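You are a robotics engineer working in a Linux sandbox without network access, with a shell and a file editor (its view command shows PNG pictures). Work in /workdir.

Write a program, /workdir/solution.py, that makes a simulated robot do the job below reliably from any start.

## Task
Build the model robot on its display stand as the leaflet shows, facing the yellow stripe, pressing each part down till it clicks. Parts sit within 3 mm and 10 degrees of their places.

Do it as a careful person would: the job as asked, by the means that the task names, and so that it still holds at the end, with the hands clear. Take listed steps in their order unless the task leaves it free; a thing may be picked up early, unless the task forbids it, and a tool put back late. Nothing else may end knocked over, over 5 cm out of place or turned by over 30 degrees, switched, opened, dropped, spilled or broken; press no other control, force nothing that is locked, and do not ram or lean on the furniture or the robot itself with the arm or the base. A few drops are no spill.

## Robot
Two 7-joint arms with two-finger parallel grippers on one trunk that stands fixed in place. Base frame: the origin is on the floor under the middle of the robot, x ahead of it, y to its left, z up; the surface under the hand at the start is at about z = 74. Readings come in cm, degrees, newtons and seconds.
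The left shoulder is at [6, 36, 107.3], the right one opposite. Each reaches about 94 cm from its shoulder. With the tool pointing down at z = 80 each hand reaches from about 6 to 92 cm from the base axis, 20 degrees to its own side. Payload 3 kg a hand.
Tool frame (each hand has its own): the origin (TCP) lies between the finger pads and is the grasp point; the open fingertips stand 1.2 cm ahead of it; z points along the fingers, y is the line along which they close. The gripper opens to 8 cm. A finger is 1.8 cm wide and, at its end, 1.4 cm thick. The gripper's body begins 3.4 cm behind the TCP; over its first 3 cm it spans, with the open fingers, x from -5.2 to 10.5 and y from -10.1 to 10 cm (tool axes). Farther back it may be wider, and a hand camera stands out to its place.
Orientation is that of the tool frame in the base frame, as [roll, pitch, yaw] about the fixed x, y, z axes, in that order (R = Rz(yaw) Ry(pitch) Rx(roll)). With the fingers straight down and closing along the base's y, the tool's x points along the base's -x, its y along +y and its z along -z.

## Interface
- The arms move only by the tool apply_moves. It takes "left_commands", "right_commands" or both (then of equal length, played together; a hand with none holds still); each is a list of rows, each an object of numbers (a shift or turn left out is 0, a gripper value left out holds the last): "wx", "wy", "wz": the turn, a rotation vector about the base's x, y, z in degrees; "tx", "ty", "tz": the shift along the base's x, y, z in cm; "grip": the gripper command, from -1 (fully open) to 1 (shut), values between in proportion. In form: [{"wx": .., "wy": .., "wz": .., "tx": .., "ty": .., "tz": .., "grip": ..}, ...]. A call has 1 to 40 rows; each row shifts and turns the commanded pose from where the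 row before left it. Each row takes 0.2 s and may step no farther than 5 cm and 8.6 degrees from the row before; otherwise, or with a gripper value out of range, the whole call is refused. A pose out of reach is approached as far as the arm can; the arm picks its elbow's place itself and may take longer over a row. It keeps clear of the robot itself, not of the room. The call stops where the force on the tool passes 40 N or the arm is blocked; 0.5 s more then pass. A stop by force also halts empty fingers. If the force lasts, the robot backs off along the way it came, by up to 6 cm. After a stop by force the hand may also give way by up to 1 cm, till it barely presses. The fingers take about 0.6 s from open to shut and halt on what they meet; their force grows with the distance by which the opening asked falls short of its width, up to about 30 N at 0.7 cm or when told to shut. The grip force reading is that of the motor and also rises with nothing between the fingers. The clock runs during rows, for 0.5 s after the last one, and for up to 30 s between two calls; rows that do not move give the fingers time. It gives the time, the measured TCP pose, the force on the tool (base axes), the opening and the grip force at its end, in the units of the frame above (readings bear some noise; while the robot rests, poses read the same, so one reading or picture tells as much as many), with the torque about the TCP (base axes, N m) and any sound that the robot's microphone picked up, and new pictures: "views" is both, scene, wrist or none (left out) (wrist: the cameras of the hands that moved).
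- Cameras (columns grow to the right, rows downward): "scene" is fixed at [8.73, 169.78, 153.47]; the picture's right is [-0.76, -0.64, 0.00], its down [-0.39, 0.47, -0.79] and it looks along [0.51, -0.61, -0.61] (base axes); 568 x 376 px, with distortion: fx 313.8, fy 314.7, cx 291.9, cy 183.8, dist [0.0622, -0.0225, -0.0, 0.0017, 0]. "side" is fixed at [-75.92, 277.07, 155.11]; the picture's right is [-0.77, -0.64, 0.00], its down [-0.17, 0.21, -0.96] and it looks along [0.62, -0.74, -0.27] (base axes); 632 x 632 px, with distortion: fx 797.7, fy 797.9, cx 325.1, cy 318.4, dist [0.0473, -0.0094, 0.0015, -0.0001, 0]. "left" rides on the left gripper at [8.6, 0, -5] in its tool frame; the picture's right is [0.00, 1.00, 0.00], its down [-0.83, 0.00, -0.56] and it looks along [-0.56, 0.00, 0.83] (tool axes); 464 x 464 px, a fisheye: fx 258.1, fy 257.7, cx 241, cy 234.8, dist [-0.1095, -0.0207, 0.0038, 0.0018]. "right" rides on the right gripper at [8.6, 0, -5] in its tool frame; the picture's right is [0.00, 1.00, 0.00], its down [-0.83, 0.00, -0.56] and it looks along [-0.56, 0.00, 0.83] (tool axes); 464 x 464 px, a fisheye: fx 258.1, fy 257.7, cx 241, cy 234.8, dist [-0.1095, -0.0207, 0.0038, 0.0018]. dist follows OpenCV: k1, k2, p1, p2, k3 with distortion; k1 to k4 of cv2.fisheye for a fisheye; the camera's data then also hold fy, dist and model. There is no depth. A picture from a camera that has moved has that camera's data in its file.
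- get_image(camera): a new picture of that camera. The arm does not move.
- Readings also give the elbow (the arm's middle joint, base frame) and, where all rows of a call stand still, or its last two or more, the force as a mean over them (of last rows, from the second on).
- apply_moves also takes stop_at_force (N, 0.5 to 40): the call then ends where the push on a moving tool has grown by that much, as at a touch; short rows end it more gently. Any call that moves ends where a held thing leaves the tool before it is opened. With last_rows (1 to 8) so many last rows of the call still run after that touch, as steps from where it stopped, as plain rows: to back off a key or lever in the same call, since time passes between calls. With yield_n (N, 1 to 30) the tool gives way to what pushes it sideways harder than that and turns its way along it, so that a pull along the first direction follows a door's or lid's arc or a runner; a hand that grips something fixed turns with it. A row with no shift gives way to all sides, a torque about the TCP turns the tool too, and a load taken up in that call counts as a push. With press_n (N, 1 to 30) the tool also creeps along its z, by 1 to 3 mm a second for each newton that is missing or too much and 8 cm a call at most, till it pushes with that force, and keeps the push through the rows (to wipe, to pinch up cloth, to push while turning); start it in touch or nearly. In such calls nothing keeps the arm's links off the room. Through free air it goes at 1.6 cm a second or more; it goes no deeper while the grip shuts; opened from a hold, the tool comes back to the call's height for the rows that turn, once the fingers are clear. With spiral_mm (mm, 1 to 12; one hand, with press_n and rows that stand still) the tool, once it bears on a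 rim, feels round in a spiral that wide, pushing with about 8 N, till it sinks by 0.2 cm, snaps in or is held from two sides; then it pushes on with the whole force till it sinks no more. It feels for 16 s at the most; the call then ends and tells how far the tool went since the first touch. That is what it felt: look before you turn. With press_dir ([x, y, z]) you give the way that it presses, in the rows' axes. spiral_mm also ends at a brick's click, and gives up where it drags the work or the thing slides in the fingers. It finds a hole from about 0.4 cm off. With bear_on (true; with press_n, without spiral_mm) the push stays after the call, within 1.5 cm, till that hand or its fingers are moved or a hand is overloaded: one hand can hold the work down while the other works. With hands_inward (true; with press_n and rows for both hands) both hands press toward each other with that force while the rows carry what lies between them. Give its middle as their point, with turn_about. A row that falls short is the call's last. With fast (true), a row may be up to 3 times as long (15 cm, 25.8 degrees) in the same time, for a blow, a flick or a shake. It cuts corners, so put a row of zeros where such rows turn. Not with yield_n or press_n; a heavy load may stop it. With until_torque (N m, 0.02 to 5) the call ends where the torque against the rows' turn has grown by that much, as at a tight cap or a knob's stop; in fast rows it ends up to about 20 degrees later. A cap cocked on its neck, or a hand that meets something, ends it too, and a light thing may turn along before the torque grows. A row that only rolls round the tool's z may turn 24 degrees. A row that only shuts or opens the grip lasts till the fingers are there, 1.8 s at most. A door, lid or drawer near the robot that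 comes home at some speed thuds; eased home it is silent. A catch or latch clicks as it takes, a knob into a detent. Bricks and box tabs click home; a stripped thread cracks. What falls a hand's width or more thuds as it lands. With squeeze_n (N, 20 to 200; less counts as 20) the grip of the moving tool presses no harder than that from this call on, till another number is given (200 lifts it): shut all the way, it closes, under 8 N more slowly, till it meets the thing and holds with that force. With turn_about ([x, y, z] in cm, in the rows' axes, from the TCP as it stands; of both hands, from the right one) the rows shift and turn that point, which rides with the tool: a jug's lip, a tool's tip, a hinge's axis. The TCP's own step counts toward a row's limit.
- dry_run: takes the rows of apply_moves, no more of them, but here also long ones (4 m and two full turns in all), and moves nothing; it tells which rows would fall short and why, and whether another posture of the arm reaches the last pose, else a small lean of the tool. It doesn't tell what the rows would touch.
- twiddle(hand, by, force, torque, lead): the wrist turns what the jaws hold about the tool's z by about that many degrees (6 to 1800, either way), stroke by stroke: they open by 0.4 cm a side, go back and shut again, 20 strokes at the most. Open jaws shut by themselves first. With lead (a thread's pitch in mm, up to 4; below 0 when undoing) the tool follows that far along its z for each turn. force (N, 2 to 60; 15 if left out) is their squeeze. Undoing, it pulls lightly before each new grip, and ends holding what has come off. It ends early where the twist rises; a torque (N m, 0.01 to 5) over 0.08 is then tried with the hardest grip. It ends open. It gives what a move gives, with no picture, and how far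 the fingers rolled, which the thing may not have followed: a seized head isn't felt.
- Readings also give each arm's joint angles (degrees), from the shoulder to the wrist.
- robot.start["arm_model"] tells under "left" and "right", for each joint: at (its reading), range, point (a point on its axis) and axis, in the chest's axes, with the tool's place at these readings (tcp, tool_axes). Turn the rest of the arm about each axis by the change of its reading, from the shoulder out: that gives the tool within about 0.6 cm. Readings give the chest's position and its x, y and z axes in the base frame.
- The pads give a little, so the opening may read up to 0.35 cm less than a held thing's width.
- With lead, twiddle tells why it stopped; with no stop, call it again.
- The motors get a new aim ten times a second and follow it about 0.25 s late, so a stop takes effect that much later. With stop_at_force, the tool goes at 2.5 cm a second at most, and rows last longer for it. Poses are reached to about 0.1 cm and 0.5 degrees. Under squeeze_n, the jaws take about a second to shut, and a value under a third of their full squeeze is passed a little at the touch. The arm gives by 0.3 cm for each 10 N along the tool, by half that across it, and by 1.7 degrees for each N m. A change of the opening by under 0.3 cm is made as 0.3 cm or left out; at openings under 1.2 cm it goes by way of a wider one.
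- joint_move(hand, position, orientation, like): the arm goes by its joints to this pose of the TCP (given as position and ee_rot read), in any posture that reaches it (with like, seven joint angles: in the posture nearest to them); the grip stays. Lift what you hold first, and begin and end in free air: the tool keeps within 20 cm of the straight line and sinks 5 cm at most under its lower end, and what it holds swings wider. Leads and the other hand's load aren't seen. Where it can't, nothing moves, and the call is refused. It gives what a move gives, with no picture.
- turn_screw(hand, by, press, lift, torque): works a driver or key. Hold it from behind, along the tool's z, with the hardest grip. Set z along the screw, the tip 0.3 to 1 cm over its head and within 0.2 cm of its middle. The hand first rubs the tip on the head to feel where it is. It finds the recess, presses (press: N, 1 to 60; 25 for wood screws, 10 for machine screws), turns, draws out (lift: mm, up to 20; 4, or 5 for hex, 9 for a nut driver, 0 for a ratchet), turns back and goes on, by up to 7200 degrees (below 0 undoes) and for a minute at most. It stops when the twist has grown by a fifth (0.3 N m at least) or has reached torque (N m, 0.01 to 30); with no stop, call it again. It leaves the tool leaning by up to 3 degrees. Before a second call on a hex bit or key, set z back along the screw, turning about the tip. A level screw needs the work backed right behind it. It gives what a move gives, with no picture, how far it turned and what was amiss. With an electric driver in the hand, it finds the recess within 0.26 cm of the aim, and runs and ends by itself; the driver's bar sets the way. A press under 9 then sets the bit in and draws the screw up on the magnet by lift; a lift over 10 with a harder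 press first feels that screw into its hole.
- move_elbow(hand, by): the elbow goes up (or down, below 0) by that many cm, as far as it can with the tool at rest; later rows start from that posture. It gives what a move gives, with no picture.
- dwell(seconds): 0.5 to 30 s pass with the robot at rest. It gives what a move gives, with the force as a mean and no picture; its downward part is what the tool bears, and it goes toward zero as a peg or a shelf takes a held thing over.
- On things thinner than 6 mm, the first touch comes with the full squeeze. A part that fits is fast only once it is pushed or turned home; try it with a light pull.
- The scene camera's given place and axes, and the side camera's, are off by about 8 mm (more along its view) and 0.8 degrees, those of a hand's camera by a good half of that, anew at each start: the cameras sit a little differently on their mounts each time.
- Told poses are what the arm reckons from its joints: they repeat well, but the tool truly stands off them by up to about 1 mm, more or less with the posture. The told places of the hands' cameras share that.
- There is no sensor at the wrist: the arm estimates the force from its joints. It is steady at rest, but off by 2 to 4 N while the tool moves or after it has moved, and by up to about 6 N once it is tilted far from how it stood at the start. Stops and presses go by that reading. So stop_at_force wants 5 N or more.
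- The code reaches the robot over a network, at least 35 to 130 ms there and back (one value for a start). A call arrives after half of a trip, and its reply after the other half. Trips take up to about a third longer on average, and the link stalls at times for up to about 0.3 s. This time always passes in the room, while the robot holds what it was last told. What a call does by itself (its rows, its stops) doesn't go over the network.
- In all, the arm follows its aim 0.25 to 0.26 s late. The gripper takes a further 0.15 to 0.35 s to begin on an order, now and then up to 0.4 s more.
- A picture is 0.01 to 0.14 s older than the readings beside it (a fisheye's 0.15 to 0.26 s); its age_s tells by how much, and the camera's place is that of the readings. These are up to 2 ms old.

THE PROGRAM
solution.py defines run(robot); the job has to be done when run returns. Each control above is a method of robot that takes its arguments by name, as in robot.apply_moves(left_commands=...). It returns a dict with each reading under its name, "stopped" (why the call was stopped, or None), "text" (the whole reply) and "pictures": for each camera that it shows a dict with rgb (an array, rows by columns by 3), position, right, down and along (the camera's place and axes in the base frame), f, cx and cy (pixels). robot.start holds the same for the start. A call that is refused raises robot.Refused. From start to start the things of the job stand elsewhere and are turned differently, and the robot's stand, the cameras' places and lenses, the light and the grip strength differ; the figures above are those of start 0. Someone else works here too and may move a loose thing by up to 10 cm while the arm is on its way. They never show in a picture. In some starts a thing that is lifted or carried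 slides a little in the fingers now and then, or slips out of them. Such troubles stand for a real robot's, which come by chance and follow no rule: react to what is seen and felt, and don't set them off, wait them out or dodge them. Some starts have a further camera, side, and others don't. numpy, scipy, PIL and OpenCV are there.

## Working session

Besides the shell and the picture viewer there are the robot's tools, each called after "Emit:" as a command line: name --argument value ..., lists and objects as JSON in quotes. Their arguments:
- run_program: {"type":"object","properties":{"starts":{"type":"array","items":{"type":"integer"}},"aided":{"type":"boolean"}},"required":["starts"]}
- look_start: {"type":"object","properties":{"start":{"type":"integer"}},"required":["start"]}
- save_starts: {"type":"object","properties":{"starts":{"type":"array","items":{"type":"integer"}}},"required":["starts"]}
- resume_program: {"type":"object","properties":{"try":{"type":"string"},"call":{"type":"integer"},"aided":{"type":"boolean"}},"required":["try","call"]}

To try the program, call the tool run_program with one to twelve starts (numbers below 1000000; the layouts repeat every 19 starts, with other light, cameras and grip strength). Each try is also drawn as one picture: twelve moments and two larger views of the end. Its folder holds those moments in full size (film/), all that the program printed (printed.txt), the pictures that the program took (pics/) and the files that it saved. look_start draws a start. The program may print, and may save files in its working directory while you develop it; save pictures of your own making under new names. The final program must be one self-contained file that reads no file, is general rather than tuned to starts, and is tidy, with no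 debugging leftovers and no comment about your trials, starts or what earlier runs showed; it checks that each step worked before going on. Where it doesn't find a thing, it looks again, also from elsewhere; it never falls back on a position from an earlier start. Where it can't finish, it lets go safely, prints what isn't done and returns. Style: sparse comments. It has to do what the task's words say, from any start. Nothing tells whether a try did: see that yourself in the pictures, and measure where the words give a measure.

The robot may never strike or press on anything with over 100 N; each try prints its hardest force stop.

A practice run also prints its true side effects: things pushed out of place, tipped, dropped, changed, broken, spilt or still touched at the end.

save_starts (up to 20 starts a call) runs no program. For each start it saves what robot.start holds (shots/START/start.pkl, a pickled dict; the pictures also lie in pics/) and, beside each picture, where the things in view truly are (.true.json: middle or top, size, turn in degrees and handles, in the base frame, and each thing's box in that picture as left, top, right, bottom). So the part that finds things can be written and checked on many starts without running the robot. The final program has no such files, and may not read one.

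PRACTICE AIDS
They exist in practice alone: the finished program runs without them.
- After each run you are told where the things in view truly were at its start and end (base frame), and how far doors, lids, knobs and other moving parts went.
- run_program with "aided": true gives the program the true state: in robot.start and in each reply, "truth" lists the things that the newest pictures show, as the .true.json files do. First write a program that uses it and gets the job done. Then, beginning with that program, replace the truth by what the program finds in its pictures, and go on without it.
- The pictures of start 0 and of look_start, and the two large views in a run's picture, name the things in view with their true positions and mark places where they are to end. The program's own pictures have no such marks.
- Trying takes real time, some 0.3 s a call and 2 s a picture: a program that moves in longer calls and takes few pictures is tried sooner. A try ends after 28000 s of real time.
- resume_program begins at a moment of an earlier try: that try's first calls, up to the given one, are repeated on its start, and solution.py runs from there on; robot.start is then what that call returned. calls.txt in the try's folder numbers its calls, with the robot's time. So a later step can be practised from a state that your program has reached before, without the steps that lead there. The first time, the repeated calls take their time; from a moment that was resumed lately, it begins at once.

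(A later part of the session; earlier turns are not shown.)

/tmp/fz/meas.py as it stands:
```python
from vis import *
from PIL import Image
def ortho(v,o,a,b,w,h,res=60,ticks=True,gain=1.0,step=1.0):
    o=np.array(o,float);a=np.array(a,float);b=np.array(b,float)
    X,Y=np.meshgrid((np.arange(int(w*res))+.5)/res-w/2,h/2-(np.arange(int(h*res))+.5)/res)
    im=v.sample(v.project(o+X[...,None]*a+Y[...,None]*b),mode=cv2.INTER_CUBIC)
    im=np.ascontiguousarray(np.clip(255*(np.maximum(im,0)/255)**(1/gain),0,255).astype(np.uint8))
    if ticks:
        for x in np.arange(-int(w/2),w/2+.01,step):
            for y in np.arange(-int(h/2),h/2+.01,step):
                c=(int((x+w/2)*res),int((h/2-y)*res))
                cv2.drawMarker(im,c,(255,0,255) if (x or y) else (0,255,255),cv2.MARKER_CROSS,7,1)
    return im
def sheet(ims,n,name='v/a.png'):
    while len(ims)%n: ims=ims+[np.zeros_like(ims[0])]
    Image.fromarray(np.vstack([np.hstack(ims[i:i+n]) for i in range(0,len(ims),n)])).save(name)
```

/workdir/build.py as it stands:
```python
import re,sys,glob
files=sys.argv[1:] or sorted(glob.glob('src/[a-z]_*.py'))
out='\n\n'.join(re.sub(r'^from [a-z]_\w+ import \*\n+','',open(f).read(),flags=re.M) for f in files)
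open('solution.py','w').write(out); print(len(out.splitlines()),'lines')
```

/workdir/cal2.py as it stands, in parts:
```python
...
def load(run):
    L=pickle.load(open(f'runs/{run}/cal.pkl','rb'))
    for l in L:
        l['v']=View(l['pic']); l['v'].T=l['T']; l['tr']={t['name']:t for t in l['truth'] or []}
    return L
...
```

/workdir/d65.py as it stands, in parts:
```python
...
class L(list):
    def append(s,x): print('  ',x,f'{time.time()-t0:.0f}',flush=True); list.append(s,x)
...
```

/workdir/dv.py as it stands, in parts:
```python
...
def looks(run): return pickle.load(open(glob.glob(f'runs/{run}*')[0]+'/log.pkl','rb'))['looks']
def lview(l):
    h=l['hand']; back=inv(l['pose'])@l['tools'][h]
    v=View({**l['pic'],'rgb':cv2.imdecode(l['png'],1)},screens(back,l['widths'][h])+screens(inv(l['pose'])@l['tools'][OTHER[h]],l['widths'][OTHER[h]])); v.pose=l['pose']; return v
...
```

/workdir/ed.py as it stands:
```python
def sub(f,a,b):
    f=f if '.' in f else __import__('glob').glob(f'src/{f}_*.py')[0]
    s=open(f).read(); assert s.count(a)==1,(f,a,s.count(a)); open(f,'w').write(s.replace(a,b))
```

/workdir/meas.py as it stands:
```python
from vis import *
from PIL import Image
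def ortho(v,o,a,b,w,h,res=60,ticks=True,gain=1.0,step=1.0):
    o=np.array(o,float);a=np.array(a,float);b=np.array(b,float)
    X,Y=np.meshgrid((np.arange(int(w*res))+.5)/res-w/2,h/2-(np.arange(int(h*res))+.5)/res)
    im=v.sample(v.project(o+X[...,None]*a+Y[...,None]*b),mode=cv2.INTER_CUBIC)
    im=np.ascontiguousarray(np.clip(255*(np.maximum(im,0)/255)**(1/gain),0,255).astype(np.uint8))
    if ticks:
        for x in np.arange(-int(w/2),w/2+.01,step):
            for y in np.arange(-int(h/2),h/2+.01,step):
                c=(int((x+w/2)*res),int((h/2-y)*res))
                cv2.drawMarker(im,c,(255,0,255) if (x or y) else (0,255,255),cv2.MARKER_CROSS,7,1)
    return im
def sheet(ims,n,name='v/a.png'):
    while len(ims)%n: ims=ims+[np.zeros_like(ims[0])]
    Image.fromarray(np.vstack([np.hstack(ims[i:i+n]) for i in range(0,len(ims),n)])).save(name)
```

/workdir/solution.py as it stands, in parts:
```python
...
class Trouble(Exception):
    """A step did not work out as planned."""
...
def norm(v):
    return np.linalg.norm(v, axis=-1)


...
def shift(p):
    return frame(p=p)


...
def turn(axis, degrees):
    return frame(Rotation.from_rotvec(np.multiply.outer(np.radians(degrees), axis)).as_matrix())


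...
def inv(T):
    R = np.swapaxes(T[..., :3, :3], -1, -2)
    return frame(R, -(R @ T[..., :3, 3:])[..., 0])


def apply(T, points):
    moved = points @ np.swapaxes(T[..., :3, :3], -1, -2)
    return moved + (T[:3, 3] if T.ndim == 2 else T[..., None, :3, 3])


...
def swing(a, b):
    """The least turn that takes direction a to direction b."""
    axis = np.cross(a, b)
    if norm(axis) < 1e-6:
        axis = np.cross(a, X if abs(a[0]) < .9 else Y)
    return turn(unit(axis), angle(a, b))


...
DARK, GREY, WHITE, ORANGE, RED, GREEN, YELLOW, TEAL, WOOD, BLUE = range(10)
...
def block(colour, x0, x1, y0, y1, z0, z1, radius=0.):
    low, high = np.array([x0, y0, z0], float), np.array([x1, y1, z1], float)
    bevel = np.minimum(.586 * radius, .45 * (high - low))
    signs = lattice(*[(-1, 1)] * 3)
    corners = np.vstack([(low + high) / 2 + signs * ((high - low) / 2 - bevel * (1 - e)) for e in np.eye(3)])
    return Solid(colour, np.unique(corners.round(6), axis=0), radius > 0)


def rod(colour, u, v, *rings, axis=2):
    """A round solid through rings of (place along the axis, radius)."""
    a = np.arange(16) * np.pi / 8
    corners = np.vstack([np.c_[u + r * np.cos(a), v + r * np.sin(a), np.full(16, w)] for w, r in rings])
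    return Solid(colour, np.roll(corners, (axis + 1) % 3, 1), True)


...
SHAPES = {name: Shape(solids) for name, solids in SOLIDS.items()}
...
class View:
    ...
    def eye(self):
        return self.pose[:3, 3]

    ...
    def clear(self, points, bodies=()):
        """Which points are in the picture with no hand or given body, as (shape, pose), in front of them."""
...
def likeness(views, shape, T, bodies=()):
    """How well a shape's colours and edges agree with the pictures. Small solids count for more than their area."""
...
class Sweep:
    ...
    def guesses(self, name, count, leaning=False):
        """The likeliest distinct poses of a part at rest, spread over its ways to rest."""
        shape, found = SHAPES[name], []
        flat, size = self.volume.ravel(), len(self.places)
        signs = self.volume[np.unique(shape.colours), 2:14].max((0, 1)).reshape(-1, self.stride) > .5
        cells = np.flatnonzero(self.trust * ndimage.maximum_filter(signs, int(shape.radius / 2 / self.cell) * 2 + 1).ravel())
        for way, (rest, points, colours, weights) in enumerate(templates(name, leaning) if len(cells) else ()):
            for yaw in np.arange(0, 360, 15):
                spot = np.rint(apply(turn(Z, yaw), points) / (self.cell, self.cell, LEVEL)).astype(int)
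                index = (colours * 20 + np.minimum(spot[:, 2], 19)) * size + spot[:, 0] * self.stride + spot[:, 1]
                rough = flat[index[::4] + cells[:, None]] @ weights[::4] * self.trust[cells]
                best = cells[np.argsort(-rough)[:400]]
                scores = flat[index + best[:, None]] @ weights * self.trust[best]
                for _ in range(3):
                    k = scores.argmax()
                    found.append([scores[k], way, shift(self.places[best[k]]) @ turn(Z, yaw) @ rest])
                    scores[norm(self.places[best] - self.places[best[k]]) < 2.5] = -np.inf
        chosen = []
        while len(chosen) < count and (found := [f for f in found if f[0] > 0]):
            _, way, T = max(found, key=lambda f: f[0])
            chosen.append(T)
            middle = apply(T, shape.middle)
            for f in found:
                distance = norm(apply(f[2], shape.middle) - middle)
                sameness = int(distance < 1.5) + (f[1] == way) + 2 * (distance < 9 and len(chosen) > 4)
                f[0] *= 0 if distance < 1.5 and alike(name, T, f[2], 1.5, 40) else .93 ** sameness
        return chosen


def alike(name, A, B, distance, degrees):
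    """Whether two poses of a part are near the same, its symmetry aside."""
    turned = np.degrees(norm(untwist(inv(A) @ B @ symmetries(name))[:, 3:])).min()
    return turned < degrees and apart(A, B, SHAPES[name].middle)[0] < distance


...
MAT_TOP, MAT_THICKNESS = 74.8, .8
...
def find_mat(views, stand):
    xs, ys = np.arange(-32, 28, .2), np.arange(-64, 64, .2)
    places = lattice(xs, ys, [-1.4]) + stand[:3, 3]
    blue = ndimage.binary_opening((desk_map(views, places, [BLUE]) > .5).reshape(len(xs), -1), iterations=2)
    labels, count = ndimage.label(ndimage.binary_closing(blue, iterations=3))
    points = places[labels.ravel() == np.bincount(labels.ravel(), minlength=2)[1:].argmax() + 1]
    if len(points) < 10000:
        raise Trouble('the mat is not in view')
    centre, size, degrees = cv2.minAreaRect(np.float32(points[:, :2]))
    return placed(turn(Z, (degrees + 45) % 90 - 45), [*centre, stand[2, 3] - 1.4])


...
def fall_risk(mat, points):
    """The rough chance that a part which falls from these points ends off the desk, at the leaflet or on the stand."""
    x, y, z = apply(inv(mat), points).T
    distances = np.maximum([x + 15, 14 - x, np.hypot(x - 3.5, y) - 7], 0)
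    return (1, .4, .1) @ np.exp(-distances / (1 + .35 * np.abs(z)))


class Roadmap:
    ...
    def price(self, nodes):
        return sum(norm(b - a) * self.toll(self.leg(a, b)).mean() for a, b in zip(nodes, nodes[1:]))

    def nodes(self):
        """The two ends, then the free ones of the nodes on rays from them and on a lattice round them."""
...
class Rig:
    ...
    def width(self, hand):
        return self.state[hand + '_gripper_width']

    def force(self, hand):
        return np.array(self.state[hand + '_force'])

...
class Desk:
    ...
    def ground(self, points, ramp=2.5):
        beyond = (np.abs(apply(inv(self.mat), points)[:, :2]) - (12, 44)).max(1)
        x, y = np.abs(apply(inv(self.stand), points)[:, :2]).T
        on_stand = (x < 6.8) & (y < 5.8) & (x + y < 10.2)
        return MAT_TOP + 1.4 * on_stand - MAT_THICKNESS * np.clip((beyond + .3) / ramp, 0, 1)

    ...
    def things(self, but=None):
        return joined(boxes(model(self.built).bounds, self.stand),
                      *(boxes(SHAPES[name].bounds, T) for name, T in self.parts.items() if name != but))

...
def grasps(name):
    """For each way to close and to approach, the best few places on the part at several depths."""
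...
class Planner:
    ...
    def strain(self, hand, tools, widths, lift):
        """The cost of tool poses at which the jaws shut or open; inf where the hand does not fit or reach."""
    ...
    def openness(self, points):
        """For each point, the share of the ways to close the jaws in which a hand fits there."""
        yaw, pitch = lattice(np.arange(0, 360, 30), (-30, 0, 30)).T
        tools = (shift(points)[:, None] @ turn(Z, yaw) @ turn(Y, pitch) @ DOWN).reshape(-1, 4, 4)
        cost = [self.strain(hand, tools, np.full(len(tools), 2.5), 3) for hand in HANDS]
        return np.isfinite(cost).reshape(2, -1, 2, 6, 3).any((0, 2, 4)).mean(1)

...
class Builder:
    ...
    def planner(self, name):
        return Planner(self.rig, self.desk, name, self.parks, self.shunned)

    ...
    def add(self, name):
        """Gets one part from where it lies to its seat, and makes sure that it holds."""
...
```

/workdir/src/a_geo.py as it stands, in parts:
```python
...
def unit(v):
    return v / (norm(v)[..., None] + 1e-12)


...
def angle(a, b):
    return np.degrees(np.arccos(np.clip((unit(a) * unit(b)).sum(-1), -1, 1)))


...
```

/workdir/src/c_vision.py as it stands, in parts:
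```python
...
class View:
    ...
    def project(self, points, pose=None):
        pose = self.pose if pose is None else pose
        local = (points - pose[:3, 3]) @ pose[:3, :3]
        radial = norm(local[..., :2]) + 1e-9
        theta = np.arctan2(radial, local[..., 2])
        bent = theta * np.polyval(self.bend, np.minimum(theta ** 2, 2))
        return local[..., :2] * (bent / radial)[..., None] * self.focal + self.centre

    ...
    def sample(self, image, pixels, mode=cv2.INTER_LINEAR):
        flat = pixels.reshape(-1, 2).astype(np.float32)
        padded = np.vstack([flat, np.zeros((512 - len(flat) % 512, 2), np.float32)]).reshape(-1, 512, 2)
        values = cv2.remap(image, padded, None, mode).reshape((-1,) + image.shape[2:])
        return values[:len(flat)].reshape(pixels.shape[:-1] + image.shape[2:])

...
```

```bash
cd /workdir; export OMP_NUM_THREADS=1; python3 - <<'E'
from ed import sub
sub('i',"""        desk, views, target = self.desk, [], self.desk.stand[:3, 3]
        for attempt in range(10):
            if attempt == 6:
""","""        desk, views = self.desk, []
        target = desk.parts.get(name, desk.stand)[:3, 3]
        for attempt in range(15):
            if attempt in (6, 11):
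""")
sub('i',"""            if name not in desk.parts and views:
                with suppress""","""            if name not in desk.parts:
                with suppress""")
sub('i',"""        if likeness([view], shape, T, bodies).quality < .3:
            raise Trouble(f'the {name} is no longer""","""        if likeness([view], shape, T, bodies).quality < .2:
            raise Trouble(f'the {name} is no longer""")
sub('i',"""            except Trouble as trouble:
                print(f'While withdrawing""","""            except (Trouble, ValueError) as trouble:
                print(f'While withdrawing""")
sub('i',"""        except Trouble as trouble:
            print(f'Looking again""","""        except (Trouble, ValueError) as trouble:
            print(f'Looking again""")
sub('i',"""    except Lost as trouble:
        print(f'Cannot go on""","""    except Exception as trouble:
        print(f'Cannot go on""")
E
python3 build.py; python3 -m pyflakes solution.py 2>&1 | head; python3 - <<'E'
import ast,re,collections
s=open('/workdir/solution.py').read(); t=ast.parse(s)
words=collections.Counter(re.findall(r'[A-Za-z_]\w*',s))
for n in ast.walk(t):
    if isinstance(n,(ast.FunctionDef,ast.ClassDef)) and words[n.name]<2: print('unused def',n.name)
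    if isinstance(n,ast.alias) and words[(n.asname or n.name)]<2: print('unused import',n.name)
for n in t.body:
    if isinstance(n,ast.Assign):
        for m in ast.walk(n):
            if isinstance(m,ast.Name) and isinstance(m.ctx,ast.Store) and words[m.id]<2: print('unused const',m.id)
for f in ast.walk(t):
    if isinstance(f,ast.FunctionDef):
        st={m.id for m in ast.walk(f) if isinstance(m,ast.Name) and isinstance(m.ctx,ast.Store)}|{a.arg for a in f.args.args}
        ld={m.id for m in ast.walk(f) if isinstance(m,ast.Name) and isinstance(m.ctx,ast.Load)}
        u=st-ld-{'_','self'}
        if u: print('unused local',f.name,u)
attrs=collections.defaultdict(set)
for m in ast.walk(t):
    if isinstance(m,ast.Attribute): attrs[m.attr].add(type(m.ctx).__name__)
print('attrs never read',[a for a,c in attrs.items() if 'Load' not in c])
print('long',[(i+1,len(l)) for i,l in enumerate(s.splitlines()) if len(l)>130])
print([l.strip() for l in s.splitlines() if '#' in l and '-----' not in l])
print([l.strip() for l in s.splitlines() if 'print(' in l or 'open(' in l])
E
```

```text
2459 lines
python3.13: No module named pyflakes
unused local find_mat {'size', 'count'}
unused local direct {'bound'}
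attrs never read []
long [(258, 135), (912, 134), (932, 134), (1223, 136)]
["# The leaflet's order, with each part's socket in the stand's frame.", "# A push far from the model's middle would prise its waist off. The free hand takes that load at one of", '# these spots, propping the model up (1) or holding its other side down (-1).', 'UNBRACED = 4  # how far from the middle a push may do without a brace', '# Colour class, then mean and spread of log(R / G), log(B / G) and log(G), each relative to the mat.', 'GAMMA = 1.8  # blur acts on the light, not on the pixel values', 'EMPTY = .15  # what shut jaws read at most with nothing between them', "# In the mat's frame: the mat, the desk, margins round them where other things stand, the wall and its cabinet.", 'SLACK, BACK = 1.2, 4.5  # how much wider than a part the jaws open, and from how far they approach it', 'promise = 6 * (1 - lying[:, 2, 2]) + 2 * lying[:, 0, 2]  # upright, or else with its top toward the robot', 'PEG, SUNK = .78, .45  # how far over its seat a part rests on top of the peg, and when it is surely on the peg', "SNUG = ('head', 'backpack')  # these sink only a little under a light push", 'TOUCH, FULL = 4.5, 32  # the newtons of a touch and of a full push', 'self.doubts, self.pops = {}, 0  # how much each joint is suspected of being loose; how many came apart', '# moving about', '# looking for things', '# handling a part', '# fitting a part', "# The part hangs lower than it seemed, so it is also farther along the camera's line of sight.", '# the whole job']
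["print(f'While withdrawing: {trouble}.')", "print(f'Looking again: {trouble}.')", "print('Nothing is built: the stand and the mat could not be made out.')", "print(f'Cannot go on: {trouble}.')", "print('Not fitted: ' + ', '.join(missing) + '.' if missing else 'All parts are on the model.')", "print(f'Not heard to click home: {len(builder.desk.built) - rig.clicks()} of the joints.')"]
```

```bash
cd /workdir; awk 'length>120 {print FILENAME":"FNR": "$0}' src/*.py | sed 's/src\///; s/_[a-z]*.py//'
```

```text
b:105: ARM = [block(GREY, -.7, 3.1, -.98, .98, 0, 1.3, .1), peg(1.87, 0, 1.3), block(WHITE, 1.31, 2.89, -.78, .78, -2.75, 0, .15),
b:106:        block(ORANGE, 1.05, 3.15, -3.15, 1.15, -4.55, -2.78, .2), block(GREEN, .97, 3.23, -3.78, -3.13, -4.57, -2.75, .05),
b:115:               block(ORANGE, -.75, .75, -1.76, -1.38, .18, 1.6, .1), block(WHITE, 1.22, 2.78, -1.49, -1.38, .4, 1.4, .05),
b:126:              rod(ORANGE, 0, 1.42, (1.46, .6), (1.59, .6), axis=0), rod(ORANGE, 0, 1.42, (-1.59, .6), (-1.46, .6), axis=0),
b:131:                slab(WHITE, [(2.97, -1.98), (2.97, 1.98), (-1.55, 1.98), (-3.05, 1), (-3.05, -1), (-1.55, -1.98)], -1.5, -1.1, axis=1)],
b:146:           'green guard': [(6.53, 0, 6.65, 1), (-5.3, 0, 13.18, -1)], 'red guard': [(-6.53, 0, 6.65, 1), (5.3, 0, 14.12, -1)],
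c:14:     (YELLOW, .45, -1.2, .25, .06, .2, .33), (YELLOW, .42, -1.17, .75, .05, .2, .22), (TEAL, -.6, -.23, -.05, .27, .07, .35),
c:167:     colour = view.sample(view.rgb, strip[:, :, None] + tangent[:, None, None] * [[-1], [0], [1]], cv2.INTER_CUBIC).mean(2)
c:169:     slope = norm(ndimage.gaussian_filter1d(light, 1.2, axis=1, order=1) * light.mean(1, keepdims=True) ** (1 / GAMMA - 1))
c:181: def fit(views, shape, T, reaches=(7, 5, 3, 2, 1.5), bodies=(), slack=(1, 1, 1, 20, 20, 20), axes=np.eye(4), anchor=None):
c:271:         cells = np.flatnonzero(self.trust * ndimage.maximum_filter(signs, int(shape.radius / 2 / self.cell) * 2 + 1).ravel())
d:205:         found = [lattice(np.arange(low[0], high[0], 5), np.arange(low[1], high[1], 6), MAT_TOP + np.array([4, 7, 11, 16, 21, 26, 31]),
d:225:             legs = {leg: self.leg(*nodes[list(leg)]) for leg in map(tuple, np.sort([path[:-1], path[1:]], 0).T) if leg not in checked}
d:244:             k = next((k for k in range(len(nodes) - 1, 1, -1) if self.price(nodes[[0, k]]) < 1.1 * self.price(nodes[:k + 1])
e:44:             found.append(np.repeat(middle * (1, 1, 0), 2) + (-1, 1, -1, 1, 0, .7 + .4 * np.r_[wooden > .8 * wooden[0], False].argmin()))
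e:116:         """A part's likeness, lowered where it would sink in, float or lean, may be another thing, or was reached for in vain."""
e:124:         doubt += .08 * (self.ground(corners) > MAT_TOP).all() + .5 * np.mean([self.mimicry(name, T, view) for view in views]) ** 2
e:139:             seeing = [view for view in views if view.clear(middle[None], bodies)[0] and angle(view.eye - middle, Z) < 55]
e:140:             if name != but and norm(middle - near) < 16 and seeing and likeness(seeing, SHAPES[name], T, bodies).quality < .2:
f:75:                     cost[(aside < .01) | (aside < spacing) & (np.abs(rated.width - rated.width[cost.argmin()]) < .3)] = np.inf
f:90:     return Grasps(near.pose[i] @ shift(-errors[i]), near.width[i], near.cost[i], (near.seat_cost + 8 * (doubt - doubt[i])).min())
f:96:     seat_cost = square.seat_cost if alike(load.name, load.pose, inv(square.pose), .5, 9) and square.seat_cost < 12 else np.inf
f:104:         yaw, dip, roll = lattice(np.arange(0, 360, 15), (4, 10, 20, 30) if sense > 0 else (15, 30, 45, 60), (0, -20, 20)).T
f:241:         return self.best_turned(self.pressing, hand, self.desk.seat(self.name), grasps, grasps.cost + grasps.seat_cost, 4.5)
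f:256:         middle, level = apply(T, shape.middle), swing(T[:3, np.abs(T[2, :3]).argmax()] * np.sign(max(T[2, :3], key=abs)), Z)
f:257:         for yaw, aside, tilt in itertools.product((0, 12, -12, 25, -25), (0 * X, -.4 * X, .4 * Y, -.4 * Y), (np.eye(4), level)):
f:258:             tools = shift(middle + aside) @ turn(Z, yaw) @ tilt @ shift(-middle) @ T @ turned[:, None] @ self.grasps.pose
f:287:         merit = self.openness(foot + moves + 1.6 * Z) * (1 - norm(moves) / 40) - fall_risk(desk.mat, foot + 2 * moves) / 2
f:301:         yaw, pitch, roll, behind = lattice(np.arange(0, 360, 20), np.arange(-75, 76, 15), np.arange(-45, 46, 15), (1.4, 2.2)).T
f:366:         cost = cost[k] + (6 * fall_risk(self.desk.mat, spots) + (np.abs(spots[:, 1]) + norm(spots - self.place)) / 60)[n]
g:59:     """Calibrates both cameras on the stand and the mat's grid. Gives the desk, the hands' resting poses and the views."""
h:47:             if force[hand][2] > newtons or sunk > depth or rig.heard != self.heard or norm(self.sent.get(helper, X)) > 2:
i:62:         """Adds pictures of the whole desk to the given ones, and looks anew for a part and for all that are in doubt."""
i:249:         tools = np.array([shift(spot) @ turn(Z, yaw) @ level for spot in planner.free_spots(hand) for yaw in range(0, 360, 30)])
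i:250:         cost = planner.strain(hand, tools, np.full(len(tools), rig.width(hand)), 3) + norm(tools[:, :3, 3] - tool[:3, 3]) / 20
i:286:             return gaps(joined(boxes(SHAPES[name].bounds, tools @ planned), gripper(tools, rig.width(hand))), desk.things(), cap)
i:290:         wide = max(lattice((0, -.4, .4), (0, -.4, .4), [0]), key=lambda by: clearance(heights, by, .6).min() - .2 * norm(by))
```

```bash
cd /workdir; export OMP_NUM_THREADS=1; cp solution.py /tmp/before.py; cat > /tmp/w.py <<'E'
import glob
def brk(f,*marks):
    p=glob.glob(f'src/{f}_*.py')[0]; L=open(p).read().split('\n')
    for mark in marks:
        ks=[k for k,l in enumerate(L) if len(l)>120 and mark in l]; assert len(ks)==1,(mark,ks)
        k=ks[0]; l=L[k]; c=l.index(mark); stack=[]
        for row in L[max(k-6,0):k]+[l[:c]]:
            for j,ch in enumerate(row):
                if ch in '([{': stack.append(j+1 if j+1<len(row) else 4)
                elif ch in ')]}' and stack: stack.pop()
        assert stack,mark
        L[k:k+1]=[l[:c].rstrip(),' '*stack[-1]+l[c:]]
    open(p,'w').write('\n'.join(L))
brk('b','block(WHITE, 1.31','block(GREEN, .97','block(WHITE, 1.22','rod(ORANGE, 0, 1.42, (-1.59','-1.5, -1.1, axis=1',"'red guard': [(-6.53")
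brk('c','(TEAL, -.6','cv2.INTER_CUBIC).mean','* light.mean(1, keep','anchor=None')
brk('d','MAT_TOP + np.array([4, 7','if leg not in checked','if self.price(nodes[[0, k]])')
brk('e','+ (-1, 1, -1, 1, 0, .7','if view.clear(middle[None]')
brk('f','(near.seat_cost + 8','(0, -20, 20)).T','grasps.cost + grasps.seat_cost, 4.5','(np.eye(4), level)','np.arange(-45, 46, 15)','+ (np.abs(spots[:, 1])')
brk('i','for spot in planner.free_spots','desk.things(), cap)','key=lambda by: clearance')
from ed import sub
sub('c',"""        cells = np.flatnonzero(self.trust * ndimage.maximum_filter(signs, int(shape.radius / 2 / self.cell) * 2 + 1).ravel())
""","""        signs = ndimage.maximum_filter(signs, int(shape.radius / 2 / self.cell) * 2 + 1)
        cells = np.flatnonzero(self.trust * signs.ravel())
""")
sub('c',"labels, count = ndimage.label(ndimage.binary_closing(blue, iterations=3))","labels, _ = ndimage.label(ndimage.binary_closing(blue, iterations=3))")
sub('c',"centre, size, degrees = cv2","centre, _, degrees = cv2")
sub('e','''"""A part's likeness, lowered where it would sink in, float or lean, may be another thing, or was reached for in vain."""''','''"""A part's likeness, lowered where it could not rest, may be another thing, or was reached for in vain."""''')
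sub('e',"""        doubt += .08 * (self.ground(corners) > MAT_TOP).all() + .5 * np.mean(""","""        doubt += .08 * (self.ground(corners) > MAT_TOP).all()
        doubt += .5 * np.mean(""")
sub('e',"""            if name != but and norm(middle - near) < 16 and seeing and likeness(seeing, SHAPES[name], T, bodies).quality < .2:
""","""            close = name != but and norm(middle - near) < 16
            if close and seeing and likeness(seeing, SHAPES[name], T, bodies).quality < .2:
""")
sub('f',"""                    cost[(aside < .01) | (aside < spacing) & (np.abs(rated.width - rated.width[cost.argmin()]) < .3)] = np.inf
""","""                    as_wide = np.abs(rated.width - rated.width[cost.argmin()]) < .3
                    cost[(aside < .01) | (aside < spacing) & as_wide] = np.inf
""")
sub('f',"""    seat_cost = square.seat_cost if alike(load.name, load.pose, inv(square.pose), .5, 9) and square.seat_cost < 12 else np.inf
""","""    straight = alike(load.name, load.pose, inv(square.pose), .5, 9)
    seat_cost = square.seat_cost if straight and square.seat_cost < 12 else np.inf
""")
sub('f',"""        middle, level = apply(T, shape.middle), swing(""","""        middle = apply(T, shape.middle)
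        level = swing(""")
sub('f',"""            tools = shift(middle + aside) @ turn(Z, yaw) @ tilt @ shift(-middle) @ T @ turned[:, None] @ self.grasps.pose
            tools, cost = tools.reshape(-1, 4, 4), np.tile(self.grasps.cost, len(turned))
""","""            off = shift(middle + aside) @ turn(Z, yaw) @ tilt @ shift(-middle)
            tools = (off @ T @ turned[:, None] @ self.grasps.pose).reshape(-1, 4, 4)
            cost = np.tile(self.grasps.cost, len(turned))
""")
sub('f',"""        merit = self.openness(foot + moves + 1.6 * Z) * (1 - norm(moves) / 40) - fall_risk(desk.mat, foot + 2 * moves) / 2
""","""        merit = self.openness(foot + moves + 1.6 * Z) * (1 - norm(moves) / 40)
        merit -= fall_risk(desk.mat, foot + 2 * moves) / 2
""")
sub('g','''"""Calibrates both cameras on the stand and the mat's grid. Gives the desk, the hands' resting poses and the views."""''','''"""Calibrates both cameras on the stand and the mat's grid. Gives the desk, the resting poses and the views."""''')
sub('h',"""            if force[hand][2] > newtons or sunk > depth or rig.heard != self.heard or norm(self.sent.get(helper, X)) > 2:
""","""            strayed = helper in self.sent and norm(self.sent[helper]) > 2
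            if force[hand][2] > newtons or sunk > depth or rig.heard != self.heard or strayed:
""")
sub('i','''"""Adds pictures of the whole desk to the given ones, and looks anew for a part and for all that are in doubt."""''','''"""Adds pictures of the whole desk to the given ones, and looks anew for a part and for any in doubt."""''')
sub('i',"""        cost = planner.strain(hand, tools, np.full(len(tools), rig.width(hand)), 3) + norm(tools""","""        cost = planner.strain(hand, tools, np.full(len(tools), rig.width(hand)), 3)
        cost += norm(tools""")
E
python3 - < /tmp/w.py; python3 build.py; awk 'length>120 {print FILENAME":"FNR": "$0}' src/*.py; python3 - <<'E'
import ast,difflib
a,b=(ast.unparse(ast.parse(open(f).read())).splitlines() for f in ('/tmp/before.py','/workdir/solution.py'))
print('\n'.join(l[:170] for l in difflib.unified_diff(a,b,lineterm='',n=0) if not l.startswith('@@')))
E
```

```text
2465 lines
src/c_vision.py:14:     (YELLOW, .45, -1.2, .25, .06, .2, .33), (YELLOW, .42, -1.17, .75, .05, .2, .22), (TEAL, -.6, -.23, -.05, .27, .07, .35),
src/c_vision.py:167:     colour = view.sample(view.rgb, strip[:, :, None] + tangent[:, None, None] * [[-1], [0], [1]], cv2.INTER_CUBIC).mean(2)
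src/c_vision.py:169:     slope = norm(ndimage.gaussian_filter1d(light, 1.2, axis=1, order=1) * light.mean(1, keepdims=True) ** (1 / GAMMA - 1))
src/c_vision.py:181: def fit(views, shape, T, reaches=(7, 5, 3, 2, 1.5), bodies=(), slack=(1, 1, 1, 20, 20, 20), axes=np.eye(4), anchor=None):
src/c_vision.py:271:         cells = np.flatnonzero(self.trust * ndimage.maximum_filter(signs, int(shape.radius / 2 / self.cell) * 2 + 1).ravel())
src/d_arm.py:205:         found = [lattice(np.arange(low[0], high[0], 5), np.arange(low[1], high[1], 6), MAT_TOP + np.array([4, 7, 11, 16, 21, 26, 31]),
src/d_arm.py:225:             legs = {leg: self.leg(*nodes[list(leg)]) for leg in map(tuple, np.sort([path[:-1], path[1:]], 0).T) if leg not in checked}
src/d_arm.py:244:             k = next((k for k in range(len(nodes) - 1, 1, -1) if self.price(nodes[[0, k]]) < 1.1 * self.price(nodes[:k + 1])
src/e_desk.py:44:             found.append(np.repeat(middle * (1, 1, 0), 2) + (-1, 1, -1, 1, 0, .7 + .4 * np.r_[wooden > .8 * wooden[0], False].argmin()))
src/e_desk.py:116:         """A part's likeness, lowered where it would sink in, float or lean, may be another thing, or was reached for in vain."""
src/e_desk.py:124:         doubt += .08 * (self.ground(corners) > MAT_TOP).all() + .5 * np.mean([self.mimicry(name, T, view) for view in views]) ** 2
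src/e_desk.py:139:             seeing = [view for view in views if view.clear(middle[None], bodies)[0] and angle(view.eye - middle, Z) < 55]
src/e_desk.py:140:             if name != but and norm(middle - near) < 16 and seeing and likeness(seeing, SHAPES[name], T, bodies).quality < .2:
src/f_plan.py:75:                     cost[(aside < .01) | (aside < spacing) & (np.abs(rated.width - rated.width[cost.argmin()]) < .3)] = np.inf
src/f_plan.py:90:     return Grasps(near.pose[i] @ shift(-errors[i]), near.width[i], near.cost[i], (near.seat_cost + 8 * (doubt - doubt[i])).min())
src/f_plan.py:96:     seat_cost = square.seat_cost if alike(load.name, load.pose, inv(square.pose), .5, 9) and square.seat_cost < 12 else np.inf
src/f_plan.py:104:         yaw, dip, roll = lattice(np.arange(0, 360, 15), (4, 10, 20, 30) if sense > 0 else (15, 30, 45, 60), (0, -20, 20)).T
src/f_plan.py:241:         return self.best_turned(self.pressing, hand, self.desk.seat(self.name), grasps, grasps.cost + grasps.seat_cost, 4.5)
src/f_plan.py:256:         middle, level = apply(T, shape.middle), swing(T[:3, np.abs(T[2, :3]).argmax()] * np.sign(max(T[2, :3], key=abs)), Z)
src/f_plan.py:257:         for yaw, aside, tilt in itertools.product((0, 12, -12, 25, -25), (0 * X, -.4 * X, .4 * Y, -.4 * Y), (np.eye(4), level)):
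src/f_plan.py:258:             tools = shift(middle + aside) @ turn(Z, yaw) @ tilt @ shift(-middle) @ T @ turned[:, None] @ self.grasps.pose
src/f_plan.py:287:         merit = self.openness(foot + moves + 1.6 * Z) * (1 - norm(moves) / 40) - fall_risk(desk.mat, foot + 2 * moves) / 2
src/f_plan.py:301:         yaw, pitch, roll, behind = lattice(np.arange(0, 360, 20), np.arange(-75, 76, 15), np.arange(-45, 46, 15), (1.4, 2.2)).T
src/f_plan.py:366:         cost = cost[k] + (6 * fall_risk(self.desk.mat, spots) + (np.abs(spots[:, 1]) + norm(spots - self.place)) / 60)[n]
src/g_bearings.py:59:     """Calibrates both cameras on the stand and the mat's grid. Gives the desk, the hands' resting poses and the views."""
src/h_push.py:47:             if force[hand][2] > newtons or sunk > depth or rig.heard != self.heard or norm(self.sent.get(helper, X)) > 2:
src/i_job.py:62:         """Adds pictures of the whole desk to the given ones, and looks anew for a part and for all that are in doubt."""
src/i_job.py:249:         tools = np.array([shift(spot) @ turn(Z, yaw) @ level for spot in planner.free_spots(hand) for yaw in range(0, 360, 30)])
src/i_job.py:250:         cost = planner.strain(hand, tools, np.full(len(tools), rig.width(hand)), 3) + norm(tools[:, :3, 3] - tool[:3, 3]) / 20
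src/i_job.py:286:             return gaps(joined(boxes(SHAPES[name].bounds, tools @ planned), gripper(tools, rig.width(hand))), desk.things(), cap)
src/i_job.py:290:         wide = max(lattice((0, -.4, .4), (0, -.4, .4), [0]), key=lambda by: clearance(heights, by, .6).min() - .2 * norm(by))
Traceback (most recent call last):
  File "<stdin>", line 15, in <module>
  File "<stdin>", line 11, in brk
AssertionError: (TEAL, -.6
```

```bash
cd /workdir; export OMP_NUM_THREADS=1; sed -i "/^brk('b'/d; s/L\[max(k-6,0):k\]/L[max(k-9,0):k]/" /tmp/w.py; python3 - < /tmp/w.py; python3 build.py; awk 'length>120 {print FILENAME":"FNR}' src/*.py; python3 - <<'E'
import ast,difflib
a,b=(ast.unparse(ast.parse(open(f).read())).splitlines() for f in ('/tmp/before.py','/workdir/solution.py'))
print('\n'.join(l[:150] for l in difflib.unified_diff(a,b,lineterm='',n=0) if l.startswith('+')))
E
sed -n 103,152p src/b_shapes.py
```

```text
2493 lines
+++ 
+        signs = ndimage.maximum_filter(signs, int(shape.radius / 2 / self.cell) * 2 + 1)
+        cells = np.flatnonzero(self.trust * signs.ravel())
+    labels, _ = ndimage.label(ndimage.binary_closing(blue, iterations=3))
+    centre, _, degrees = cv2.minAreaRect(np.float32(points[:, :2]))
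+        """A part's likeness, lowered where it could not rest, may be another thing, or was reached for in vain."""
+        doubt += 0.08 * (self.ground(corners) > MAT_TOP).all()
+        doubt += 0.5 * np.mean([self.mimicry(name, T, view) for view in views]) ** 2
+            close = name != but and norm(middle - near) < 16
+            if close and seeing and (likeness(seeing, SHAPES[name], T, bodies).quality < 0.2):
+                    as_wide = np.abs(rated.width - rated.width[cost.argmin()]) < 0.3
+                    cost[(aside < 0.01) | (aside < spacing) & as_wide] = np.inf
+    straight = alike(load.name, load.pose, inv(square.pose), 0.5, 9)
+    seat_cost = square.seat_cost if straight and square.seat_cost < 12 else np.inf
+        middle = apply(T, shape.middle)
+        level = swing(T[:3, np.abs(T[2, :3]).argmax()] * np.sign(max(T[2, :3], key=abs)), Z)
+            off = shift(middle + aside) @ turn(Z, yaw) @ tilt @ shift(-middle)
+            tools = (off @ T @ turned[:, None] @ self.grasps.pose).reshape(-1, 4, 4)
+            cost = np.tile(self.grasps.cost, len(turned))
+        merit = self.openness(foot + moves + 1.6 * Z) * (1 - norm(moves) / 40)
+        merit -= fall_risk(desk.mat, foot + 2 * moves) / 2
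+    """Calibrates both cameras on the stand and the mat's grid. Gives the desk, the resting poses and the views."""
+            strayed = helper in self.sent and norm(self.sent[helper]) > 2
+            if force[hand][2] > newtons or sunk > depth or rig.heard != self.heard or strayed:
+        """Adds pictures of the whole desk to the given ones, and looks anew for a part and for any in doubt."""
+        cost = planner.strain(hand, tools, np.full(len(tools), rig.width(hand)), 3)
+        cost += norm(tools[:, :3, 3] - tool[:3, 3]) / 20
       block(ORANGE, -1.1, 1.1, -2.92, -1.75, 1.2, 1.36, .1), block(GREEN, -.88, .88, -1.8, -1.25, 3.24, 4.98, .2),
       block(GREEN, 1.25, 1.77, -.6, 1.06, 1.82, 3.8, .15)]
ARM = [block(GREY, -.7, 3.1, -.98, .98, 0, 1.3, .1), peg(1.87, 0, 1.3),
       block(WHITE, 1.31, 2.89, -.78, .78, -2.75, 0, .15),
       block(ORANGE, 1.05, 3.15, -3.15, 1.15, -4.55, -2.78, .2),
       block(GREEN, .97, 3.23, -3.78, -3.13, -4.57, -2.75, .05),
       block(DARK, 1.25, 2.95, -5.58, -3.82, -4.45, -2.9, .1), peg(2.07, -4.7, -2.9)]
GUARD = [block(GREEN, -1.37, 1.37, -1.47, 1.47, 0, 1.56, .3), block(WHITE, -.9, .9, -1, 1, 1.56, 1.62)]
SOLIDS = {
    'stand': [Solid(DARK, np.array(plinth(.15, -1.4) + plinth(0, -1.22) + plinth(0, -.18) + plinth(.15, 0)), True),
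              block(GREEN, 4, 5.2, -.8, .8, 0, .03), block(RED, -5.2, -4, -.8, .8, 0, .03),
              block(YELLOW, -4, 4, -5.5, -4.3, 0, .03), peg(2.1, 0, 0), peg(-2.1, 0, 0)],
    'green leg': LEG, 'red leg': red_twin(LEG),
    'waist': [block(GREY, -3.17, 3.17, -1.38, 1.58, 0, 1.69, .2), peg(0, 0, 1.7),
              block(ORANGE, -.75, .75, -1.76, -1.38, .18, 1.6, .1),
              block(WHITE, 1.22, 2.78, -1.49, -1.38, .4, 1.4, .05),
              block(WHITE, -2.78, -1.22, -1.49, -1.38, .4, 1.4, .05)],
    'chest': [block(DARK, -1.8, 1.8, -1.4, 1.4, 0, 1.2, .1), block(ORANGE, -2.47, 2.47, -1.87, 1.57, 1.2, 4.37, .35),
              peg(0, 0, 4.4), block(GREEN, 2.47, 4.3, -.89, .89, 1.9, 2.68, .08), peg(3.43, 0, 2.7),
              block(RED, -4.3, -2.47, -.89, .89, 1.9, 2.68, .08), peg(-3.43, 0, 2.7),
              block(GREY, -.88, .88, 1.4, 3.5, .5, 1.3, .08), peg(0, 2.8, 1.3),
              block(TEAL, -1.2, 1.2, -1.98, -1.87, 2.31, 3.73)],
    'backpack': [block(GREY, -1.87, 1.87, -1, 1, 0, 3.16, .15), block(YELLOW, -.7, .7, 1, 1.11, .78, 2.56),
                 rod(DARK, 1.1, .12, (3.16, .58), (4.56, .58)), rod(DARK, -1.1, .12, (3.16, .58), (4.56, .58))],
    'green arm': ARM, 'red arm': red_twin(ARM),
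    'head': [block(WHITE, -1.46, 1.46, -1.37, 1.37, 0, 2.57, .25), rod(GREY, 0, 0, (2.57, .3), (3.12, .3)),
             rod(ORANGE, 0, 1.42, (1.46, .6), (1.59, .6), axis=0),
             rod(ORANGE, 0, 1.42, (-1.59, .6), (-1.46, .6), axis=0),
             block(TEAL, -1.18, 1.18, -1.47, -1.37, 1.12, 1.95)],
    'beacon': [rod(DARK, 0, 0, (0, .8), (.72, .8)), rod(YELLOW, 0, 0, (.72, .78), (1.3, .78), (1.7, .58), (1.97, .25))],
    'green guard': GUARD, 'red guard': red_twin(GUARD),
    'shield': [block(GREY, -.77, .77, -1.1, .7, 0, 1.38, .08),
               slab(WHITE, [(2.97, -1.98), (2.97, 1.98), (-1.55, 1.98), (-3.05, 1), (-3.05, -1), (-1.55, -1.98)],
                    -1.5, -1.1, axis=1)],
    'mallet': [block(DARK, -.68, .68, -.68, .68, 0, 1.38, .08), rod(GREY, 0, 0, (1.38, .32), (4.02, .32)),
               block(YELLOW, -.78, .78, -1.47, 1.47, 4.02, 5.57, .12)],
}
SHAPES = {name: Shape(solids) for name, solids in SOLIDS.items()}

# The leaflet's order, with each part's socket in the stand's frame.
SEATS = {'green leg': (2.1, 0, 0), 'red leg': (-2.1, 0, 0), 'waist': (0, 0, 6.8), 'chest': (0, 0, 8.5),
         'backpack': (0, 2.8, 9.8), 'green arm': (3.43, 0, 11.2), 'red arm': (-3.43, 0, 11.2), 'head': (0, 0, 12.9),
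         'beacon': (0, 0, 15.5), 'green guard': (5.3, 0, 12.5), 'red guard': (-5.3, 0, 12.5),
         'mallet': (-5.5, -4.7, 8.3), 'shield': (5.5, -4.7, 8.3)}

# A push far from the model's middle would prise its waist off. The free hand takes that load at one of
# these spots, propping the model up (1) or holding its other side down (-1).
BRACES = {'green arm': [(-3.4, 0, 11.88, -1), (-1.8, 0, 12.87, -1)], 'red arm': [(5.3, 0, 13.18, -1)],
          'green guard': [(6.53, 0, 6.65, 1), (-5.3, 0, 13.18, -1)],
          'red guard': [(-6.53, 0, 6.65, 1), (5.3, 0, 14.12, -1)],
```

```bash
cd /workdir; export OMP_NUM_THREADS=1; rm -rf src_bak7; cp -r src src_bak7; cat > /tmp/a.py <<'E'
from dv import *
ims=[]
for s in range(131,150):
    run=glob.glob(f'runs/0[23][49]_start{s}')[0][5:]; L=looks(run)
    c=[t['centre'] for l in L for t in l['truth'] or () if 'leaflet' in t['name']][0]
    up=np.array([np.sin(np.radians(36)),0,np.cos(np.radians(36))])
    a,b=np.meshgrid(np.linspace(21,-21,280),np.linspace(16.4,-16.4,220)); P=np.array(c)+a[...,None]*Y+b[...,None]*up
    best=None
    for l in L[:60]:
        loc=(P[::30,::30].reshape(-1,3)-l['pose'][:3,3])@l['pose'][:3,:3]; th=angle(loc,Z)
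        sc=np.sum((th<48)*(loc[:,1]/loc[:,2]<.1)/norm(loc)**.5)
        if best is None or sc>best[0]: best=(sc,l)
    v=lview(best[1]); im=v.sample(v.rgb,v.project(P),cv2.INTER_CUBIC); ims.append(np.clip(im*230/np.percentile(im,90),0,255).astype(np.uint8))
ims.append(ims[0]*0); sheet(ims,5)
E
python3 - < /tmp/a.py
```

```text
(no output)
```

View /workdir/v/a.png

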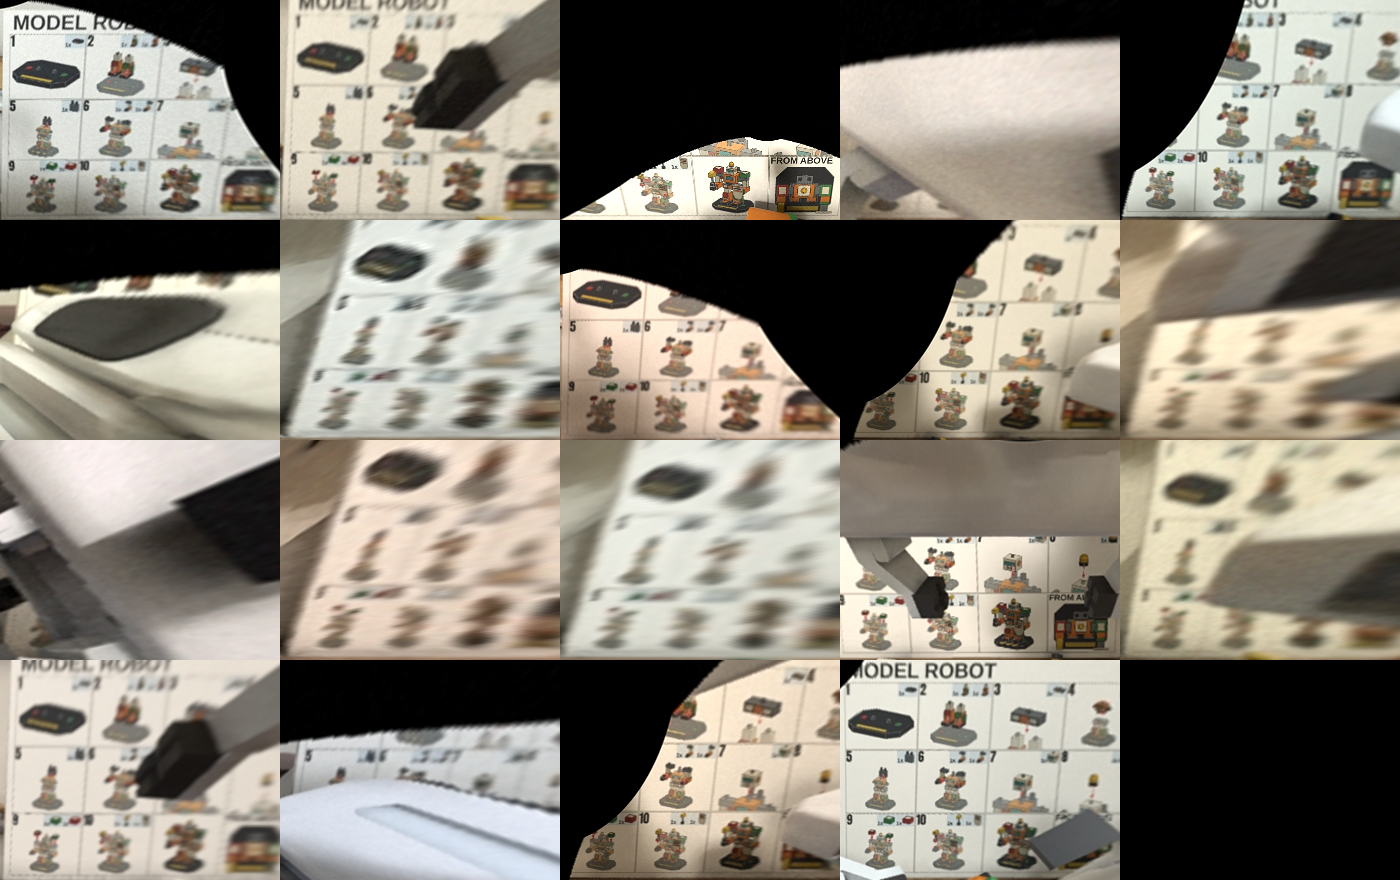

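```bash
cd /workdir; export OMP_NUM_THREADS=1; cat > /tmp/a.py <<'E'
from dv import *
ims=[]
for s in range(131,150):
    run=glob.glob(f'runs/0[23][49]_start{s}')[0][5:]; L=looks(run)
    c=[t['centre'] for l in L for t in l['truth'] or () if 'leaflet' in t['name']][0]
    up=np.array([np.sin(np.radians(36)),0,np.cos(np.radians(36))]); n=np.cross(up,Y)
    a,b=np.meshgrid(np.linspace(0,-21,350),np.linspace(-5.5,-16.4,180)); P=np.array(c)+a[...,None]*Y+b[...,None]*up
    best=[]; Q=P[20::30,20::30].reshape(-1,3)
    for l in L:
        if l['hand']!='right' or any(l['load'].values()): continue
        r=Q-l['pose'][:3,3]; best.append((np.sum((angle(r@l['pose'][:3,:3],Z)<55)*np.abs(unit(r)@n)/norm(r)),l))
    cand=[]
    for _,l in sorted(best,key=lambda b:-b[0])[:10]:
        v=lview(l); r=Q-v.eye; k=v.clear(Q); cand.append((k.mean()**2*np.sum(k*np.abs(unit(r)@n)/norm(r)),v))
    v=max(cand,key=lambda b:b[0])[1]; im=v.sample(v.rgb,v.project(P),cv2.INTER_CUBIC); ims.append((255*np.clip(im/np.percentile(im,90),0,1)**.7).astype(np.uint8))
ims.append(ims[0]*0); sheet(ims,4)
E
python3 - < /tmp/a.py
```

```text
(no output)
```

View /workdir/v/a.png

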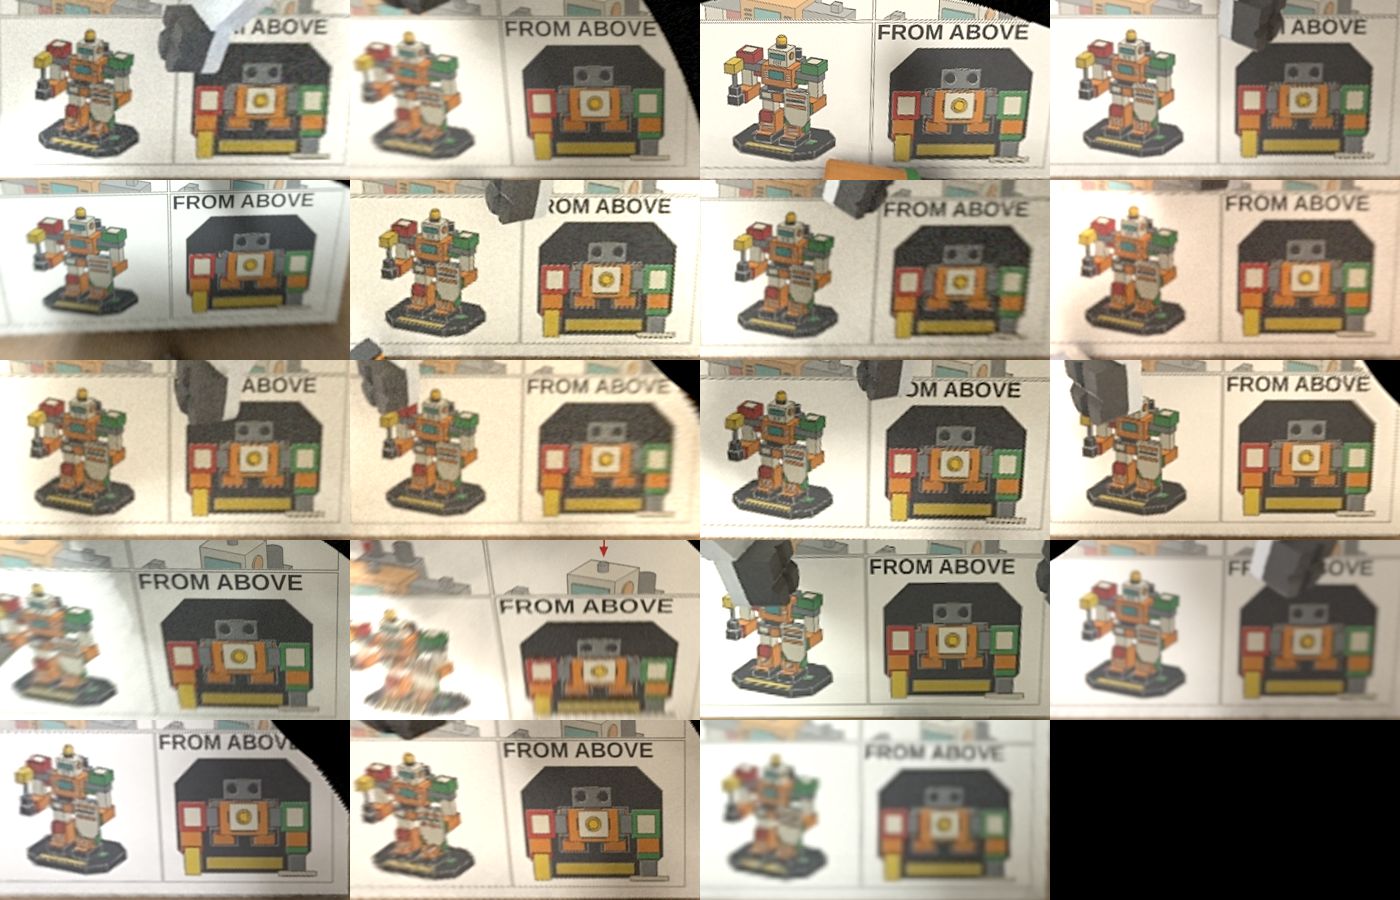

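```bash
cd /workdir; python3 build.py; grep -c -E "Dev\.|truth|pickle|open\(" solution.py; python3 -c "import solution; print('ok')"
```

```text
2493 lines
0
ok
```

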